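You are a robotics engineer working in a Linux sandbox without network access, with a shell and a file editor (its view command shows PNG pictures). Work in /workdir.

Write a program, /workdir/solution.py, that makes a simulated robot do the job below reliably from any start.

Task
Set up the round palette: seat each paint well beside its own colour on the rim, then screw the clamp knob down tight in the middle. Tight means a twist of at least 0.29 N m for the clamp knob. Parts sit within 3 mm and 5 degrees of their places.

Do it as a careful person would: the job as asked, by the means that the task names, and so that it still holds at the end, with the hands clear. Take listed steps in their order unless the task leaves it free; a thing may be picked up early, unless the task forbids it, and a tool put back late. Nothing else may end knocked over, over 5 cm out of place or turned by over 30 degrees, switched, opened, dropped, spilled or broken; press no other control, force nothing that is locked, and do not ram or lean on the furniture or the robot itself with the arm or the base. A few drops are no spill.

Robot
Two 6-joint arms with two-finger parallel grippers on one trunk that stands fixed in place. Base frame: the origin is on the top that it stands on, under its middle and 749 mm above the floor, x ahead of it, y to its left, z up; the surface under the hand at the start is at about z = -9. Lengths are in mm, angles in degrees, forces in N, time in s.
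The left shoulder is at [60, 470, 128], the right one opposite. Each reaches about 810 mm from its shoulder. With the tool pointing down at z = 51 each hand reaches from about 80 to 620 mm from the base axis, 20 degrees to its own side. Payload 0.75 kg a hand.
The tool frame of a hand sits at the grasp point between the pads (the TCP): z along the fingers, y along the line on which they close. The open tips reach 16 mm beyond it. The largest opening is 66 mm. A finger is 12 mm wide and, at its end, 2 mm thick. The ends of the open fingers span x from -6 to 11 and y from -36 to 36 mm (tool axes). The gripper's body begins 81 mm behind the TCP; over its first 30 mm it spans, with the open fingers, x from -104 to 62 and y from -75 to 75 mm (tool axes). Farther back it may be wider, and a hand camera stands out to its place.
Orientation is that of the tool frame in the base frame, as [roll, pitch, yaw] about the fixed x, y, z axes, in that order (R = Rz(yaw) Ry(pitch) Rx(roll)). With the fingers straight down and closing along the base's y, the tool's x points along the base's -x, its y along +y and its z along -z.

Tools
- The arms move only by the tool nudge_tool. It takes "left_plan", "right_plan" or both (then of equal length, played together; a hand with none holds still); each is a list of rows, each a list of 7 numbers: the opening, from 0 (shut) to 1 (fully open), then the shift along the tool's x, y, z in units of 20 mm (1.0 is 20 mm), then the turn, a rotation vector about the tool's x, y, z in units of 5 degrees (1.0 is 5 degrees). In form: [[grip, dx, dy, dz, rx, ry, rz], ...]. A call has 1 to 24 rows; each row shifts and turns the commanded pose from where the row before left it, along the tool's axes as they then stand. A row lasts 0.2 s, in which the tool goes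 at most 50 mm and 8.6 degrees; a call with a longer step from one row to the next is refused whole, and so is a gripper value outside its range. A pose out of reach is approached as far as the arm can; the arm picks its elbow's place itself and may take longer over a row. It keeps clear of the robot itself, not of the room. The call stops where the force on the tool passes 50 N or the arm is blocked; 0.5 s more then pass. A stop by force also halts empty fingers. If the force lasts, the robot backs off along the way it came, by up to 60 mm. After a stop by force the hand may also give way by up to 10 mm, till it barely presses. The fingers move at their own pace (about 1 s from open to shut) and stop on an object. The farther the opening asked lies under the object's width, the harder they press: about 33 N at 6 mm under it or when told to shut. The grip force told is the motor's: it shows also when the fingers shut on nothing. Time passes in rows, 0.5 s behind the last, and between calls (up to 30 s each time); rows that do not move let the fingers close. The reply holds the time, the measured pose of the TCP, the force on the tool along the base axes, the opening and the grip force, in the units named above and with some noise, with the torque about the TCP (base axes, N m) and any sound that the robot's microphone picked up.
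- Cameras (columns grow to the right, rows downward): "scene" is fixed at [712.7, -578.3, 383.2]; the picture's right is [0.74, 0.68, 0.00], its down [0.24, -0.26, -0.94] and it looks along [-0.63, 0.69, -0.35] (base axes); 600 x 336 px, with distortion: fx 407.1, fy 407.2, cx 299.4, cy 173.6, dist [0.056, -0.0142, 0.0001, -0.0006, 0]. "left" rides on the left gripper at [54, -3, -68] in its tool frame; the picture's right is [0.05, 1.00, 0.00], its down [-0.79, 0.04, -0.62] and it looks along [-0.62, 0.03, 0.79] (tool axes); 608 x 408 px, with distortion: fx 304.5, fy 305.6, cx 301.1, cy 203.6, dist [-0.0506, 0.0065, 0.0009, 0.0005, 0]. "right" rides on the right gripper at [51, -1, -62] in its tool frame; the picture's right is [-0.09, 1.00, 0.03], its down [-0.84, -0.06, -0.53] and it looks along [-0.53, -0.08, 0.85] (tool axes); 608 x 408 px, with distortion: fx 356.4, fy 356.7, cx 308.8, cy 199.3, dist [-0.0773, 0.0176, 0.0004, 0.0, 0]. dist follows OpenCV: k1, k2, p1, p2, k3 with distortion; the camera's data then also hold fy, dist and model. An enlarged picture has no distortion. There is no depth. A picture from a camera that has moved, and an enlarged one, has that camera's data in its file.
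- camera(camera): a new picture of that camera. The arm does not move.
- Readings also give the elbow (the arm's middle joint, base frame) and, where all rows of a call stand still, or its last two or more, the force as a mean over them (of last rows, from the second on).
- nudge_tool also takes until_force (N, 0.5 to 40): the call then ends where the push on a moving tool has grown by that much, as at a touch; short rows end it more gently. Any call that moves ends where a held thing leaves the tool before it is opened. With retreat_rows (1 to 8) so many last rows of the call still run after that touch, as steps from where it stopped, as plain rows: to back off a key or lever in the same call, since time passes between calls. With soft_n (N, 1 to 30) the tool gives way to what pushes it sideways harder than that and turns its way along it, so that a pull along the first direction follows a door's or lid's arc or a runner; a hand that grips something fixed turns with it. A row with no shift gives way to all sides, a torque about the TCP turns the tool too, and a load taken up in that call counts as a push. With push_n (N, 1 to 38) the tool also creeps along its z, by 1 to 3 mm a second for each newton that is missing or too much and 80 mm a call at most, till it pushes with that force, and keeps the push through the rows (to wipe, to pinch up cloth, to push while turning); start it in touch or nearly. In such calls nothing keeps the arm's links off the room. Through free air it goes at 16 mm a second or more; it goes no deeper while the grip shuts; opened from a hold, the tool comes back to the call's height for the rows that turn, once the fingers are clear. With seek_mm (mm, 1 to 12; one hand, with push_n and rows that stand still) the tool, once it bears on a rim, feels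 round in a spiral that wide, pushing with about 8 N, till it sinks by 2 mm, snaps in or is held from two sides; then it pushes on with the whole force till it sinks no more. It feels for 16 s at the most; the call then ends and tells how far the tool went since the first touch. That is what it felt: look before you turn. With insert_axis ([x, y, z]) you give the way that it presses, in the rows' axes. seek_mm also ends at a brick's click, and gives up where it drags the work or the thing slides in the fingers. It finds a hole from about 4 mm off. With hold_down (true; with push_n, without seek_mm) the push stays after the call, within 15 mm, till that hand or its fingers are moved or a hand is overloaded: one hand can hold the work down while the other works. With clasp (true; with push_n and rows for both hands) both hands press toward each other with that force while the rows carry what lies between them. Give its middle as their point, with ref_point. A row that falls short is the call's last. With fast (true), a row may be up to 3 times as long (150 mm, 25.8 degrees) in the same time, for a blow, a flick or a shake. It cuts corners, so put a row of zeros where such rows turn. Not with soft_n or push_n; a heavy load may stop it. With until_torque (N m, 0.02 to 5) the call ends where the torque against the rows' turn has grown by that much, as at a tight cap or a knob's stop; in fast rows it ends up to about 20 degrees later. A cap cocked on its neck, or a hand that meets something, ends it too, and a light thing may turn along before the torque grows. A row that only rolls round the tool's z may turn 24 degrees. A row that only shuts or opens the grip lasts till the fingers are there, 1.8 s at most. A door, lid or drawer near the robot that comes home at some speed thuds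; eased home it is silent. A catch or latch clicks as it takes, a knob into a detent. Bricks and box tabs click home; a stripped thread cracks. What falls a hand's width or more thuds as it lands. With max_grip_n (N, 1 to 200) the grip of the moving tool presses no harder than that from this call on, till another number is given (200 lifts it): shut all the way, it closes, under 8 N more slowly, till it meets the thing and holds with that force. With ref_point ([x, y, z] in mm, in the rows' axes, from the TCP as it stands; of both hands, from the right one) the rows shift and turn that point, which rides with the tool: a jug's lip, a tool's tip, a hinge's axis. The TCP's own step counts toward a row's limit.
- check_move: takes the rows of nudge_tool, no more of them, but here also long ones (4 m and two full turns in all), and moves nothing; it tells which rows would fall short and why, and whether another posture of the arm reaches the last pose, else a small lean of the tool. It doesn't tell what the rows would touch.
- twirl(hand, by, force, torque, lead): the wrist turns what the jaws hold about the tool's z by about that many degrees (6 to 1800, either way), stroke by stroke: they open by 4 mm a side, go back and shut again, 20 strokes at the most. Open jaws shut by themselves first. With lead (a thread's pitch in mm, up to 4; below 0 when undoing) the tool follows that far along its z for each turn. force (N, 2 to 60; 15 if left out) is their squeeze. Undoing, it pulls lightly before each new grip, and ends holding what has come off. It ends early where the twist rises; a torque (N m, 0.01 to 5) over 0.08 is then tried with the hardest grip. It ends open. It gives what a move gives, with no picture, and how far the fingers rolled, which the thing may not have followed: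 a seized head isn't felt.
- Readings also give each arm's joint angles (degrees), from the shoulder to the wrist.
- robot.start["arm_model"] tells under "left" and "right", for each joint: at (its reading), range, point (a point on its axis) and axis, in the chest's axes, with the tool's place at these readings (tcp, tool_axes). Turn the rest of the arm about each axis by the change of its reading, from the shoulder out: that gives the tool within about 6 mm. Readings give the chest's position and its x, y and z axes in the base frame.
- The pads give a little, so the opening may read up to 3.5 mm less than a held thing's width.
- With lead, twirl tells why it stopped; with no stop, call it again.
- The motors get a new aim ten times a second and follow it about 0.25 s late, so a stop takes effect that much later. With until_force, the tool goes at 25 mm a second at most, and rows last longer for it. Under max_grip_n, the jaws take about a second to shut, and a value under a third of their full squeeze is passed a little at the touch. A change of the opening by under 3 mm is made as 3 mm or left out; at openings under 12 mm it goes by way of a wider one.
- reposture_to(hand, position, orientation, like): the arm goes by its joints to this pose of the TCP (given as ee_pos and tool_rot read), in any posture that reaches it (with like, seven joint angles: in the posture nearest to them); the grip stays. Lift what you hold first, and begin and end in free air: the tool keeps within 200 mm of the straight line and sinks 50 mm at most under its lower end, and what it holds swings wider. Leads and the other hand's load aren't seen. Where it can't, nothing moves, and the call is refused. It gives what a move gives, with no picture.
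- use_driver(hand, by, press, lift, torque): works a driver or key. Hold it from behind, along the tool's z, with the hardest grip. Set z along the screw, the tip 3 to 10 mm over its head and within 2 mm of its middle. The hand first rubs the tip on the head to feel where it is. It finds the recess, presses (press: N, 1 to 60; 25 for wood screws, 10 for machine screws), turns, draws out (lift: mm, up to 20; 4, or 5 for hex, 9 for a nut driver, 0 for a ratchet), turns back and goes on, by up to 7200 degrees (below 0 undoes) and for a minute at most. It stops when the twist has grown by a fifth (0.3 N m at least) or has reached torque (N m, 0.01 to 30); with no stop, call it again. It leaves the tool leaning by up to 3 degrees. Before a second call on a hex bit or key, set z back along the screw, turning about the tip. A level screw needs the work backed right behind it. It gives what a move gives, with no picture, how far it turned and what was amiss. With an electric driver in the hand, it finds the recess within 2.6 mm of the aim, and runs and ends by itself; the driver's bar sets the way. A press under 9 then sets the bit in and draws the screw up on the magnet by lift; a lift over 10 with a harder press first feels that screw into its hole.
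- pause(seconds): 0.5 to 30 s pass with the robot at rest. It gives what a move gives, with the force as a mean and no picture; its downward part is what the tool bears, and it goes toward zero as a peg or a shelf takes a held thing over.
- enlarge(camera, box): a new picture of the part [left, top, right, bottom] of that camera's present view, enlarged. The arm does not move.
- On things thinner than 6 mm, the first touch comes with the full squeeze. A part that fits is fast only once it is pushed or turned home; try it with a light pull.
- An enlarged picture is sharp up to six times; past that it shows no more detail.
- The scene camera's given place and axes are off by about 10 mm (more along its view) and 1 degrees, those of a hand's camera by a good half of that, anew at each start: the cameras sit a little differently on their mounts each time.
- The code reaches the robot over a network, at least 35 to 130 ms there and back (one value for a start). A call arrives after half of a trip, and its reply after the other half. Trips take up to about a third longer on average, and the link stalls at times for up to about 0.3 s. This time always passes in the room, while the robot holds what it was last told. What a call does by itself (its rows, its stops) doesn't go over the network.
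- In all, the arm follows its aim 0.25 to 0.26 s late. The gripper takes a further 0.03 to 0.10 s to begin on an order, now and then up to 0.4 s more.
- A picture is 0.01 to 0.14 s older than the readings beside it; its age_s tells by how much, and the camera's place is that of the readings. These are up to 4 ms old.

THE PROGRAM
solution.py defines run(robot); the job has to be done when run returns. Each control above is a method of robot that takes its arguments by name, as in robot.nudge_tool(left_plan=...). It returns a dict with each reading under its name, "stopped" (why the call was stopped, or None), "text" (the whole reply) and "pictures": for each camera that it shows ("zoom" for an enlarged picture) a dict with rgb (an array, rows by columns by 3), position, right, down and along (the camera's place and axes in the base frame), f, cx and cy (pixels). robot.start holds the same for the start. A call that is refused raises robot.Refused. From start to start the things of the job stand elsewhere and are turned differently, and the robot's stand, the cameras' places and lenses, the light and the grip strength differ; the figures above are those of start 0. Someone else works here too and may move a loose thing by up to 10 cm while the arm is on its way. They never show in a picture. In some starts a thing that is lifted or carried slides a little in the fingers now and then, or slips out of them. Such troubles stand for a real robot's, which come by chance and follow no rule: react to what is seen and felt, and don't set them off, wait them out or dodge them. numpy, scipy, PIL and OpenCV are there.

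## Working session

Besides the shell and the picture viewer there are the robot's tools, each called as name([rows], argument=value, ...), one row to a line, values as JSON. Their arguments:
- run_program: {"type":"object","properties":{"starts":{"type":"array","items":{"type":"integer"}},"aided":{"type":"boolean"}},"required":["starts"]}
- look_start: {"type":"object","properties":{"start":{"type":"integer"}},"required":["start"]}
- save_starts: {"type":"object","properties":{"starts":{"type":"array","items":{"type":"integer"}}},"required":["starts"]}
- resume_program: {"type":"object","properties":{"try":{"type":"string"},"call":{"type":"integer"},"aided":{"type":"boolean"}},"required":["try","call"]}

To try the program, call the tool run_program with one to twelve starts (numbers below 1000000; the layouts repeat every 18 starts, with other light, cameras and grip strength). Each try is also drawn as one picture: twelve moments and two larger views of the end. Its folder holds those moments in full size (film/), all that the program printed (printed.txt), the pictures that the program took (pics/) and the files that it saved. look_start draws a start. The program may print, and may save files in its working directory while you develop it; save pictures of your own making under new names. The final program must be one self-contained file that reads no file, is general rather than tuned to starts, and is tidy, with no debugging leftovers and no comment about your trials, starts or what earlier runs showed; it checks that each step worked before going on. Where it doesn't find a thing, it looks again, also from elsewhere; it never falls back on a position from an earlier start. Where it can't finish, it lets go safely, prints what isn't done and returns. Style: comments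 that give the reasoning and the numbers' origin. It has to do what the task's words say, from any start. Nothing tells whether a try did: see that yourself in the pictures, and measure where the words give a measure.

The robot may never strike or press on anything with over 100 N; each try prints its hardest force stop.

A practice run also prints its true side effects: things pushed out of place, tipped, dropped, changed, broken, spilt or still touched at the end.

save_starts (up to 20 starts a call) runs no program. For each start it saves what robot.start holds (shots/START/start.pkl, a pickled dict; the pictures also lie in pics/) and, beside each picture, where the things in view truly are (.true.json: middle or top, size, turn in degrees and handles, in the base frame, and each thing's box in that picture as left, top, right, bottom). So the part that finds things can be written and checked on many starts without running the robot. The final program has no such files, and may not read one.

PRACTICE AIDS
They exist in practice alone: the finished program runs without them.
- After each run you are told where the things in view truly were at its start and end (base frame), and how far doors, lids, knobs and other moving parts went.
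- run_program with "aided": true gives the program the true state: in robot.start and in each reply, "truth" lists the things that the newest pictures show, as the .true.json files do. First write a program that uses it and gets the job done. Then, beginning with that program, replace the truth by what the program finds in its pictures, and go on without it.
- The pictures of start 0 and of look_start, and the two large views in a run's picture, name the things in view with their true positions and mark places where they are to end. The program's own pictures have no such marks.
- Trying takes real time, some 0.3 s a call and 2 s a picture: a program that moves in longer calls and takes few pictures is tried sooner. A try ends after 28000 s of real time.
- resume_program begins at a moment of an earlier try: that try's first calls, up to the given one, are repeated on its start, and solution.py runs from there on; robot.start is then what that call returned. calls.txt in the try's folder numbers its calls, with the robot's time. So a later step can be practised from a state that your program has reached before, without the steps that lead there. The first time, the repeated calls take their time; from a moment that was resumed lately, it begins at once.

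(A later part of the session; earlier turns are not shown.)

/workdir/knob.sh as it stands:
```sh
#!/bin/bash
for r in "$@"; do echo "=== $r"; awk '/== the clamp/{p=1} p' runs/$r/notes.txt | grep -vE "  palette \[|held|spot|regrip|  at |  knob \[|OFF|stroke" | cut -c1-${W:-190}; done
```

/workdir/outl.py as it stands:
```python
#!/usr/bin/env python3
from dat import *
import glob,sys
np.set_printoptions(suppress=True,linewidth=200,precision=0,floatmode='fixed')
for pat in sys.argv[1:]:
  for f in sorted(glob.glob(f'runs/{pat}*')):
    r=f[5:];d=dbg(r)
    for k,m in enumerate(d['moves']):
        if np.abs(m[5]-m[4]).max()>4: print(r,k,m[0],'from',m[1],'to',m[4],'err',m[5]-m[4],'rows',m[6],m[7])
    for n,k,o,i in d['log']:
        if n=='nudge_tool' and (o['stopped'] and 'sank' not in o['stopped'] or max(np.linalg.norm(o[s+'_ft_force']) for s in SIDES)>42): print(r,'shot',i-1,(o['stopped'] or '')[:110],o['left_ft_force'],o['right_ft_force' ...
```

```bash
cd /workdir && grep calibrated runs/045_start6/notes.txt | cut -c1-100; W=150 ./knob.sh 045_start6 | awk '/TWIST/{n=NR} !(n && (NR==n+1||NR==n+5))' | tail -62; ./outl.py 045_start6 | grep shot | cut -c1-200; for s in 3 5 6 8; do grep "  knob \[" runs/045_start$s/notes.txt | sed 's/.*knob \[ *[-0-9.]* *[-0-9.]* *\([-0-9.]*\)\].*/\1/' | tr '\n' ' '; echo; done
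```

```text
[17] calibrated 8 [237.8   6.1  17.2   0.0   0.0 -14.6] 182.13 0.36 [-0.0 -0.0  0.0  0.5  0.3  0.9] 
=== 045_start6
[84] == the clamp knob right 0.15 [ 1.7  1.0 25.9] lean 0.00 pocket None spare 368.63 79.74
[92]   K [-0.3 -1.4 -0.5] 0.14 [-0.1  0.8  8.9]
[93]   palette anew [-2.3  5.5  1.7  0.2  0.3 -7.3] 0.18 0.71
[93] TROUBLE the palette is not under the hand
[93]   away [87.0, -92.0] [358.0, -73.0]
[94]   palette anew [-13.6  -9.2   0.1  -0.5   0.1 -19.2] 0.89 0.80
[95]   hold left 64.16 [-3.8  7.2 20.6] [ 2.7 -5.3  1.9  0.9  1.7  0.2]
[95]   rolls -160.00 -53.50
[127]   TWIST 0.12 0.67 27.00 [-0.6 -2.6 25.0] False 
   350 352 355   3  11  18  26  35  42  51  59  67  75  83  91 
   -103 -103 -103 -103 -103 -103 -103 -103 -103 -103 -103 -103 -103 -103 -103 
     1  -1  -4   0   1   3   6   0   3   3   4   4   4   4   1 
[128]   TWIST 0.12 0.67 27.30 [ -4.8 -12.8  20.6] False 
    92  95  97 105 113 121 129 137 145 153 162 169 178 186 194 
   -105 -105 -105 -105 -105 -105 -105 -105 -105 -105 -105 -105 -105 -105 -105 
    -2   0  -2  -3   0   0   2   1   2   4  -2   0  -3  -3  -3 
[129]   TWIST 0.12 0.67 27.00 [ 1.5  1.3 19.5] False 
   195 198 201 208 216 224 232 240 248 256 264 272 280 288 296 
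   -105 -105 -105 -105 -105 -105 -105 -105 -105 -105 -105 -105 -105 -105 -105 
     4  -7  -4  -2  -2   0   2   2   5   4   4   1  -2  -1  -1 
[130]   TWIST 0.12 0.67 27.40 [-0.6  1.2 18.8] False 
   299 301 304 312 320 327 336 344 352   0   8  16  24  32  41 
   -105 -105 -105 -105 -105 -105 -105 -105 -105 -105 -105 -105 -105 -105 -105 
    -1   1   4  -2  -1   5   2   7   5   3   0   0   0   6  -1 
[131] TROUBLE the right hand feels nothing under it
[131]   away [40.0, -105.0] [40.0, -105.0]
[133]   hold right 295.89 [-3.9 -7.6 21.2] [ 4.0  3.8  3.2 -1.1  2.1 -0.6]
[133]   rolls 54.25 160.00
[134]   palette anew [-5.3  3.9 -0.3  0.2 -0.1  1.3] 0.86 0.61
[135]   TWIST 0.12 0.67 26.80 [-6.4 12.8 24.4] False 
    40  42  45  53  61  69  77  85  93 101 109 117 125 134 142 
   -104 -104 -104 -104 -104 -104 -104 -104 -104 -104 -104 -104 -104 -103 -103 
     1   6   5   3   2   4   4   6   3   7   5   5   3  -1   0 
[136]   TWIST 0.12 0.67 27.30 [-6.1 14.7 22.7] False 
   143 146 148 156 165 173 181 184 186 189 191 199 207 216 224 227 229 237 245 
   -103 -103 -103 -103 -102 -102 -102 -102 -102 -102 -102 -102 -102 -101 -101 -101 -101 -101 -101 
    10   4   7   4   7   9  10   9  13   7   9   8   8   3  10   0   6   6   3 
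[137]   palette anew [ 6.2 -1.6 -0.1  0.1 -0.4  2.6] 0.89 0.59
[137]   TWIST 0.12 0.67 26.70 [-8.4 18.8 25.2] False 
   248 251 253 261 270 277 286 294 303 311 313 316 324 332 340 348 
   -100 -100 -100 -100 -100 -100 -100 -100 -99 -99 -99 -99 -99 -99 -99 -99 
     1   3   4   4   7   8   9   9   7  12   9   6   7   5   5   3 
[138]   TWIST 0.12 0.58 26.80 [-2.9  8.4 24.2] False 
   351 353 356   4  12  20  23  25  33  36  38  40  43  44  46  48  50  51  53  54  56  57  59  61  63  65  65  67  69  70  73 
   -98 -98 -98 -98 -98 -98 -98 -98 -98 -98 -98 -98 -98 -98 -98 -98 -98 -98 -98 -98 -98 -98 -98 -98 -98 -98 -99 -99 -99 -100 -100 
     5   1   2   4   2  14   3   5  13  16  18  26  22  34  39  34  33  37  27  32  40  20  23  38  38  52  35  50  64  57  46 
[139]   TWIST 0.12 0.50 26.90 [-8.9 16.2 20.6] True 
    69  70  72  73  75  77  77  79  81  82  83  84  85  86  86  87  87  88  88  89  90  91  91 
   -101 -102 -102 -102 -102 -102 -103 -103 -103 -103 -104 -104 -104 -104 -104 -104 -105 -105 -105 -105 -105 -105 -106 
    26  38  46  45  54  54  52  50  55  47  48  40  43  50  45  30  42  37  50  53  39  49  59 
[139]   END [89.0, -107.0]
[139]   away [88.0, -107.0] [88.0, -107.0]
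[139]   away [88.0, -107.0] [88.0, -107.0]
045_start6 shot 96 stopped in row 15 (right hand): the torque grew by the amount asked; the commanded pose is now the measured on [-0.9, 1.1, 2.0] [1.4, 6.0, 4.2]
045_start6 shot 97 stopped in row 16 (right hand): the torque grew by the amount asked; the commanded pose is now the measured on [-0.8, 2.4, 2.0] [2.8, 6.2, 4.8]
045_start6 shot 98 stopped in row 16 (right hand): the torque grew by the amount asked; the commanded pose is now the measured on [-0.9, 2.3, 1.5] [1.0, 0.7, -1.2]
045_start6 shot 99 stopped in row 6 (right hand): the torque grew by the amount asked; the commanded pose is now the measured one [-1.3, 2.2, 1.6] [2.1, 6.6, 4.5]
045_start6 shot 100 stopped in row 6 (right hand): the torque grew by the amount asked; the commanded pose is now the measured one [-0.9, 0.1, 0.9] [-0.4, -0.7, 0.3]
045_start6 shot 102 stopped in row 14 (right hand): the torque grew by the amount asked; the commanded pose is now the measured on [-1.3, 1.6, 1.1] [-0.2, 0.7, 3.9]
045_start6 shot 104 stopped in row 10 (right hand): the torque grew by the amount asked; the commanded pose is now the measured on [-2.6, 2.0, 0.7] [0.1, -0.7, 0.6]
045_start6 shot 105 stopped in row 4 (right hand): the torque grew by the amount asked; the commanded pose is now the measured one [-1.7, 1.5, 0.5] [-0.6, -2.1, 1.2]
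045_start6 shot 106 stopped in row 12 (right hand): the torque grew by the amount asked; the commanded pose is now the measured on [-1.7, 2.6, 1.0] [2.3, 5.7, 4.4]
045_start6 shot 107 stopped in row 8 (right hand): the torque grew by the amount asked; the commanded pose is now the measured one [-0.9, 3.5, 2.3] [-1.1, -2.5, 1.5]
045_start6 shot 108 stopped in row 7 (right hand): the torque grew by the amount asked; the commanded pose is now the measured one [-0.7, 1.1, 0.7] [0.3, -1.2, -1.4]
045_start6 shot 109 stopped in row 12 (right hand): the torque grew by the amount asked; the commanded pose is now the measured on [-1.4, 1.3, 0.8] [0.0, 0.1, 2.0]
045_start6 shot 110 stopped in row 4 (right hand): the torque grew by the amount asked; the commanded pose is now the measured one [-0.9, 1.4, 0.0] [-0.2, -0.4, 1.0]
045_start6 shot 111 stopped in row 16 (right hand): the torque grew by the amount asked; the commanded pose is now the measured on [-1.4, 1.6, 0.1] [1.5, 7.5, 5.7]
045_start6 shot 113 stopped in row 3 (right hand): the torque grew by the amount asked; the commanded pose is now the measured one [-2.0, 2.1, -0.2] [0.1, -1.0, 3.4]
045_start6 shot 114 stopped in row 16 (right hand): the torque grew by the amount asked; the commanded pose is now the measured on [-1.0, 1.1, 1.5] [-0.3, 0.0, -1.5]
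045_start6 shot 116 stopped in row 3 (right hand): the torque grew by the amount asked; the commanded pose is now the measured one [-2.0, 1.2, -0.4] [-1.5, -0.3, 1.5]
045_start6 shot 117 stopped in row 11 (right hand): the torque grew by the amount asked; the commanded pose is now the measured on [-0.9, 1.3, 1.2] [3.2, 6.9, 4.9]
045_start6 shot 118 stopped in row 3 (right hand): the torque grew by the amount asked; the commanded pose is now the measured one [-0.9, 1.5, -0.4] [-0.9, -3.2, 1.7]
045_start6 shot 119 stopped in row 8 (right hand): the torque grew by the amount asked; the commanded pose is now the measured one [-0.7, 0.4, 1.1] [2.2, 6.5, 4.2]
045_start6 shot 120 stopped in row 11 (right hand): the torque grew by the amount asked; the commanded pose is now the measured on [-0.8, 2.1, 1.0] [1.4, 4.7, 3.5]
045_start6 shot 121 stopped in row 4 (right hand): the torque grew by the amount asked; the commanded pose is now the measured one [-1.7, 2.9, 0.7] [-0.9, -0.5, 2.0]
045_start6 shot 122 stopped in row 5 (right hand): the torque grew by the amount asked; the commanded pose is now the measured one [-1.2, 2.4, 1.2] [2.1, 5.9, 4.7]
045_start6 shot 123 stopped in row 4 (right hand): the torque grew by the amount asked; the commanded pose is now the measured one [-1.9, 1.6, 0.6] [-0.1, -1.3, 0.6]
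045_start6 shot 124 stopped in row 10 (right hand): the torque grew by the amount asked; the commanded pose is now the measured on [-2.6, 3.1, 2.1] [2.4, 6.4, 4.3]
045_start6 shot 126 stopped in row 4 (right hand): the torque grew by the amount asked; the commanded pose is now the measured one [-1.0, 2.7, 1.7] [2.0, 4.3, 3.7]
045_start6 shot 131 stopped in row 1 (right hand): the force on the tool passed its limit at 50 N (the readings are from after the [-1.0, 1.5, 1.4] [-1.7, -0.3, 1.4]
-3.1 -3.7 -4.1 -4.4 -4.4 -4.5 -4.6 -4.8 -4.9 -5.1 -5.5 -5.7 -5.9 -5.8 -5.9 -6.0 -6.3 -6.8 -7.0 -7.6 -7.7 -7.9 -8.0 -8.3 -8.7 -9.1 -9.4 -9.8 -10.2 
-1.7 -2.0 -2.2 -2.5 -2.7 -2.7 -2.7 -3.0 -3.2 -3.5 -3.4 -3.7 -4.2 -4.6 -4.8 -5.2 -5.4 -5.9 -6.3 -6.4 -6.8 -6.9 -7.0 -7.1 -7.4 -7.9 -7.9 -8.2 -8.7 -8.9 -9.6 -9.8 -9.9 
-1.1 -0.4 -1.2 -1.7 -2.1 -2.1 -2.2 -2.5 -2.8 -3.0 -3.3 -3.4 -3.5 -3.9 -3.8 -3.9 -4.1 -4.3 -4.9 -4.9 -5.0 -5.3 -5.6 -5.4 -5.6 -5.9 -6.1 -6.5 -6.3 -6.5 -6.5 -7.0 -6.9 -7.0 -7.6 -8.2 -8.6 -7.8 -8.5 -8.6 -8.7 -9.3 -9.6 -10.0 
-2.2 -3.0 -3.0 -3.4 -3.5 -3.7 -4.1 -4.2 -4.7 -4.8 -5.1 -5.5 -5.8 -5.8 -6.1 -6.2 -6.6 -6.8 -6.9 -7.3 -7.4 -7.7 -7.9 -8.3 -8.6 -9.1 -9.3 
```

```bash
cd /workdir && wc -l src/*.py
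```

```text
    86 src/a_head.py
   236 src/b_arm.py
   216 src/c_view.py
   102 src/d_shapes.py
    27 src/dev.py
   134 src/e_find.py
    30 src/exp_bare.py
    12 src/exp_clear.py
    60 src/exp_data.py
    22 src/exp_joint.py
    12 src/exp_long.py
     6 src/exp_phase.py
    25 src/exp_resume.py
    20 src/exp_step.py
    23 src/exp_twist.py
    12 src/exp_undo.py
    20 src/exp_undo2.py
   131 src/f_hand.py
   107 src/g_things.py
   214 src/h_scene.py
   496 src/i_job.py
  1991 total
```

```bash
cd /workdir && cat src/a_head.py src/b_arm.py
```

```text
"""Set up the round palette: seat the six paint wells, then screw the clamp knob tight."""
import collections
import contextlib
import copy
import functools
import itertools

import cv2
import numpy as np
from scipy.optimize import least_squares, linear_sum_assignment
from scipy.signal import fftconvolve
from scipy.spatial.transform import Rotation

SIDES = ("left", "right")


class Trouble(Exception):
    """A step did not work; the message says what was seen or felt."""


# ------------------------------------------------------------------------------------------
# Poses: 4 x 4 matrices, lengths in mm, angles in degrees
# ------------------------------------------------------------------------------------------

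def pose(position=(0, 0, 0), turn=(0, 0, 0)):
    """The pose with this position and this rotation vector."""
    out = np.eye(4)
    out[:3, :3] = cv2.Rodrigues(np.radians(np.asarray(turn, float)))[0]
    out[:3, 3] = position
    return out


def shift(x=0.0, y=0.0, z=0.0):
    return pose((x, y, z))


def turn(x=0.0, y=0.0, z=0.0):
    return pose(turn=(x, y, z))


def inverse(frame):
    return np.linalg.inv(frame)


def turn_of(frame):
    return Rotation.from_matrix(frame[:3, :3]).as_rotvec(degrees=True)


def parts_of(frame):
    return np.r_[frame[:3, 3], turn_of(frame)]


def yaw_of(frame):
    return np.degrees(np.arctan2(frame[1, 0], frame[0, 0]))


def tilt_of(frame):
    return np.degrees(np.arccos(np.clip(frame[2, 2], -1, 1)))


def apply(frame, points):
    return np.asarray(points, float) @ frame[:3, :3].T + frame[:3, 3]


def wrap(angle):
    return (angle + 180) % 360 - 180


def length(vector):
    return np.linalg.norm(vector, axis=-1)


def distance(frame, other):
    """How far apart two poses are, seen from above."""
    return length(frame[:2, 3] - other[:2, 3])


def polar(radius, angles, z=0.0):
    """Points at this radius and height, at these angles round the z axis."""
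    a = np.radians(angles)
    return np.stack(np.broadcast_arrays(radius * np.cos(a), radius * np.sin(a), z), -1)


def level(frame):
    """The same place and yaw, without the tilt."""
    return pose(frame[:3, 3], (0, 0, yaw_of(frame)))
# ------------------------------------------------------------------------------------------
# The arms
# ------------------------------------------------------------------------------------------

JOINTS = [0, 1, 3, 4, 5, 6]     # the third of the seven readings is a dummy
FULL_GAP = 66.0
# Friction lets each joint trail its command by about this many degrees, either way
# (half the motion that the joint readings lose when a joint reverses).
DEAD_BAND = np.array([0.27, 0.6, 0.42, 0.12, 0.12, 0.32])
# Boxes in the tool's frame: the gripper's body, and the fingers with what they carry.
GRIPPER = np.array([[-104, -75, -111], [62, 75, -81]])
FINGERS = np.array([[-35, -35, -81], [35, 35, 20]])
# The mast that stands at the origin and leans back, as a row of balls: x, y, z and radius.
MAST = np.array([[0, 0, 10, 48], [0, 0, 65, 32], [-5, 0, 105, 20], [-20, 0, 150, 28], [-40, 0, 220, 45]])
# Walls may stand just past the table's far edge and just outside the arms' feet (|x|, |y|).
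WORK_SPACE = np.array([655.0, 580.0])


class Chain:
    """Kinematics of one arm: a waist, two links in a plane, and a roll-pitch-roll wrist."""

    def __init__(self, model, chest):
        self.points = np.array(model["point"])[JOINTS] + chest
        self.axes = np.array(model["axis"])[JOINTS]
        self.limits = np.array(model["range"])[JOINTS]
        self.tool = pose(np.array(model["tcp"]) + chest, turn_of(np.array(model["tool_axes"]).T))
        # Restate the model at zero readings, where the arm points straight up.
        links = self.links(-np.array(model["at"])[JOINTS])
        self.points = np.array([apply(f, p) for f, p in zip(links, self.points)])
        self.axes = np.round([f[:3, :3] @ a for f, a in zip(links, self.axes)])
        self.tool = links[-1] @ self.tool
        self.signs = self.axes.sum(1)
        self.shoulder = self.points[1]
        self.upper = self.points[2] - self.points[1]
        self.fore = self.points[4] - self.points[2]
        self.wrist = apply(inverse(self.tool), self.points[4])

    def links(self, angles):
        frames, frame = [], np.eye(4)
        for point, axis, angle in zip(self.points, self.axes, angles):
            joint = pose(turn=axis * angle)
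            joint[:3, 3] = point - joint[:3, :3] @ point
            frame = frame @ joint
            frames.append(frame)
        return frames

    def forward(self, angles):
        return self.links(angles)[-1] @ self.tool

    def spare(self, tool):
        """How many mm the arm could still stretch at this pose of the tool."""
        return length(self.upper) + length(self.fore) - length(apply(tool, self.wrist) - self.shoulder)

    def solve(self, tool):
        """The joint angles for this pose, elbow up; a pose too far off gives a straight arm."""
        to_wrist = apply(tool, self.wrist) - self.shoulder
        a, b, c = length(self.upper), length(self.fore), length(to_wrist)
        bend = np.arccos(np.clip((c * c - a * a - b * b) / (2 * a * b), -1, 1))
        slope = (np.arctan2(length(to_wrist[:2]), to_wrist[2])
                 - np.arctan2(b * np.sin(bend), a + b * np.cos(bend)))
        upper_rest, fore_rest = (np.arctan2(v[0], v[2]) for v in (self.upper, self.fore))
        waist, shoulder, elbow = np.degrees(
            [np.arctan2(to_wrist[1], to_wrist[0]), slope - upper_rest, bend + upper_rest - fore_rest])
        rest = turn(y=-shoulder - elbow) @ turn(z=-waist) @ tool @ inverse(self.tool)
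        wrist = Rotation.from_matrix(rest[:3, :3]).as_euler("ZYZ", degrees=True)
        return np.r_[waist, shoulder, elbow, wrist] * self.signs


def pointing_down(position, heading, lean=0.0):
    """A tool pose with its camera on the side away from the heading, leaning about its y."""
    return pose(position) @ turn(z=heading) @ turn(y=180 + lean)


def mast_clearance(tool):
    balls = apply(inverse(tool), MAST[:, :3])
    return min(np.min(length(balls - np.clip(balls, *box)) - MAST[:, 3]) for box in (GRIPPER, FINGERS))


def gripper_corners(tool):
    return apply(tool, list(itertools.product(*GRIPPER.T)))


def blend(start, end, part):
    """The pose this part of the straight way from start to end."""
    out = start @ pose(turn=part * turn_of(inverse(start) @ end))
    out[:3, 3] += part * (end[:3, 3] - start[:3, 3])
    return out


class Arm:
    """One arm. Its poses and angles are the readings, corrected by the joints' zero errors."""

    def __init__(self, robot, side):
        self.robot, self.side = robot, side
        self.outward = 1 if side == "left" else -1
        self.chain = Chain(robot.start["arm_model"][side], np.array(robot.start["chest position"]))
        self.offsets = np.zeros(6)      # true angle less reading, found by the camera
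        self.slack = np.zeros(6)        # how far each joint's command leads its reading
        self.opening = FULL_GAP
        self.read(robot.start)

    @property
    def angles(self):
        return self.readings + self.offsets

    @property
    def tool(self):
        return self.chain.forward(self.angles)

    def read(self, reply):
        rotation = Rotation.from_euler("xyz", reply[self.side + "_tool_rot"], degrees=True)
        self.readings = self.chain.solve(pose(reply[self.side + "_ee_pos"], rotation.as_rotvec(degrees=True)))
        self.gap = reply[self.side + "_finger_gap"]
        self.force = np.array(reply[self.side + "_ft_force"])
        self.twist = reply[self.side + "_wrist_torque"][2]
        self.reply = reply

    def bearing(self, point):
        offset = point - self.chain.shoulder
        return np.degrees(np.arctan2(offset[1], offset[0]))

    def station(self, radius, inward, z, twist=0.0, lean=0.0):
        """A pose this far from the shoulder, swung this many degrees from ahead to the middle."""
        bearing = -self.outward * inward
        return pointing_down(self.chain.shoulder * [1, 1, 0] + polar(radius, bearing, z),
                             bearing - self.outward * twist, lean)

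    def reaches(self, tool, margin=1.0):
        """Whether the pose is in reach and inside the work space, with a margin for corrections."""
        angles = self.chain.solve(tool)
        elbow = apply(self.chain.links(angles)[1], self.chain.shoulder + self.chain.upper * [0, 0, 1])
        body = np.r_[gripper_corners(tool), [elbow]]
        room = np.minimum(angles - self.offsets - self.chain.limits[:, 0],
                          self.chain.limits[:, 1] - angles + self.offsets)
        return bool(self.chain.spare(tool) > 2 + 8 * margin and angles[4] > 15 and room.min() > 1 + 4 * margin
                    and np.all(np.abs(body[:, :2]) < WORK_SPACE - 8 * margin) and mast_clearance(tool) > 5 * margin)

    def strain(self, tool):
        """How awkward a pose is. A nearly straight arm holds its height badly."""
        return (max(0, 40 - self.chain.spare(tool)) + max(0, 30 - mast_clearance(tool))
                + abs(self.chain.solve(tool)[5]) / 40)

    def plan(self, start, aims):
        """The rows that lead from one set of joint angles through the others."""
        poses = [self.chain.forward(angles - self.offsets) for angles in [start] + aims]
        steps = [inverse(a) @ b for a, b in zip(poses, poses[1:])]
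        return {self.side + "_plan": [[self.opening / FULL_GAP, *(s[:3, 3] / 20).tolist(), *(turn_of(s) / 5).tolist()]
                                      for s in steps]}

    def allows(self, poses):
        """Whether the robot finds this way in reach and clear of itself."""
        some = poses[::-(1 + len(poses) // 24)][::-1]
        reply = self.robot.check_move(**self.plan(self.angles + self.slack, [self.chain.solve(p) for p in some]))
        return "every row is in reach" in reply["text"]

    def follow(self, poses, touch=False, **options):
        """Go through the poses, leading each joint by its dead band. Tells why it stopped.

        Rows count from the measured pose, which makes up for the arm's sag. Where the move may end
        in a touch, what it falls short is a push instead, and the next move takes that back.
        """
        if np.any(np.abs(self.slack) > 2 * DEAD_BAND + 0.3):
            poses = [self.tool] + poses
        for first in range(0, len(poses), 24):
            before, slack, last, aims = self.angles, self.slack.clip(-DEAD_BAND, DEAD_BAND), self.angles, []
            for target in poses[first:first + 24]:
                angles = self.chain.solve(target)
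                moves = np.abs(angles - last) > 0.04        # less is noise of the readings
                slack = np.where(moves, np.sign(angles - last) * DEAD_BAND, slack)
                last = np.where(moves, angles, last)
                aims.append(last + slack)
            self.read(self.robot.nudge_tool(**self.plan(before + self.slack, aims), **options))
            MOVES.append((self.side, before, self.slack, slack, last, self.angles, len(aims), self.force, self.opening))  #D
            self.slack = aims[-1] - self.angles
            if not touch:       # a joint that has just moved sits at the end of its dead band
                self.slack = np.where(np.abs(self.angles - before) > 0.12, slack, self.slack.clip(-DEAD_BAND, DEAD_BAND))
            if self.reply["stopped"]:
                self.slack = np.zeros(6)
                return self.reply["stopped"]
        return None

    def straight(self, start, end, step=30.0):
        count = int(np.ceil(max(length(end[:3, 3] - start[:3, 3]) / step,
                                length(turn_of(inverse(start) @ end)) / 5.5, 1)))
        return [blend(start, end, (k + 1) / count) for k in range(count)]

    def swing(self, start, end, step=30.0):
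        """Poses on an arc round the waist; the wrist rolls the way that its range allows."""
        def describe(tool):
            offset = tool[:3, 3] - self.chain.shoulder
            bearing = np.degrees(np.arctan2(offset[1], offset[0]))
            axis = turn(z=-bearing)[:3, :3] @ tool[:3, 2]
            lean = np.cross([0, 0, -1], axis)
            lean *= np.degrees(np.arccos(min(1.0, -axis[2]))) / (length(lean) + 1e-9)
            roll = yaw_of(pose(turn=-lean) @ turn(z=-bearing) @ tool @ turn(y=180))
            joint = -self.chain.signs[5] * self.chain.solve(tool)[5]
            return np.r_[length(offset[:2]), bearing, offset[2], lean, joint + wrap(roll - joint)]

        def build(v):
            return (pose(self.chain.shoulder + polar(*v[:3])) @ turn(z=v[1]) @ pose(turn=v[3:6])
                    @ turn(z=v[6]) @ turn(y=180))

        a, b = describe(start), describe(end)
        fine = [build(a + (b - a) * part) for part in np.linspace(0, 1, 9)]
        steps = [inverse(p) @ q for p, q in zip(fine, fine[1:])]
        count = int(np.ceil(8 * max(max(length(s[:3, 3]) / step, length(turn_of(s)) / 6.5) for s in steps)))
        return [build(a + (b - a) * (k + 1) / count) for k in range(count)]

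    def grip(self, opening):
        self.opening = opening
        self.stand(1)

    def stand(self, rows, **options):
        """Rows that stand still. They keep the command, and so any push."""
        row = [self.opening / FULL_GAP, 0, 0, 0, 0, 0, 0]
        self.read(self.robot.nudge_tool(**{self.side + "_plan": [row] * rows}, **options))
        if self.reply["stopped"]:
            self.slack = np.zeros(6)

    def urge(self, down=0.0, roll=0.0):
        """Move the command on, whether the tool follows or not. The next free move takes that back."""
        start = self.angles + self.slack
        aim = self.chain.solve(shift(z=-down) @ self.chain.forward(start) @ turn(z=roll))
        self.read(self.robot.nudge_tool(**self.plan(start, [aim])))
        self.slack = aim - self.angles
        if self.reply["stopped"]:
            self.slack = np.zeros(6)
            raise Trouble(f"the {self.side} arm was {self.reply['stopped']}")

    def press(self, force):
        """Press down till the force reads this much; the arm is a spring of about 2 N a mm."""
        for _ in range(15):
            self.urge(down=2)
            if self.force[2] > force:
                return
        raise Trouble(f"the {self.side} hand feels nothing under it")
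```

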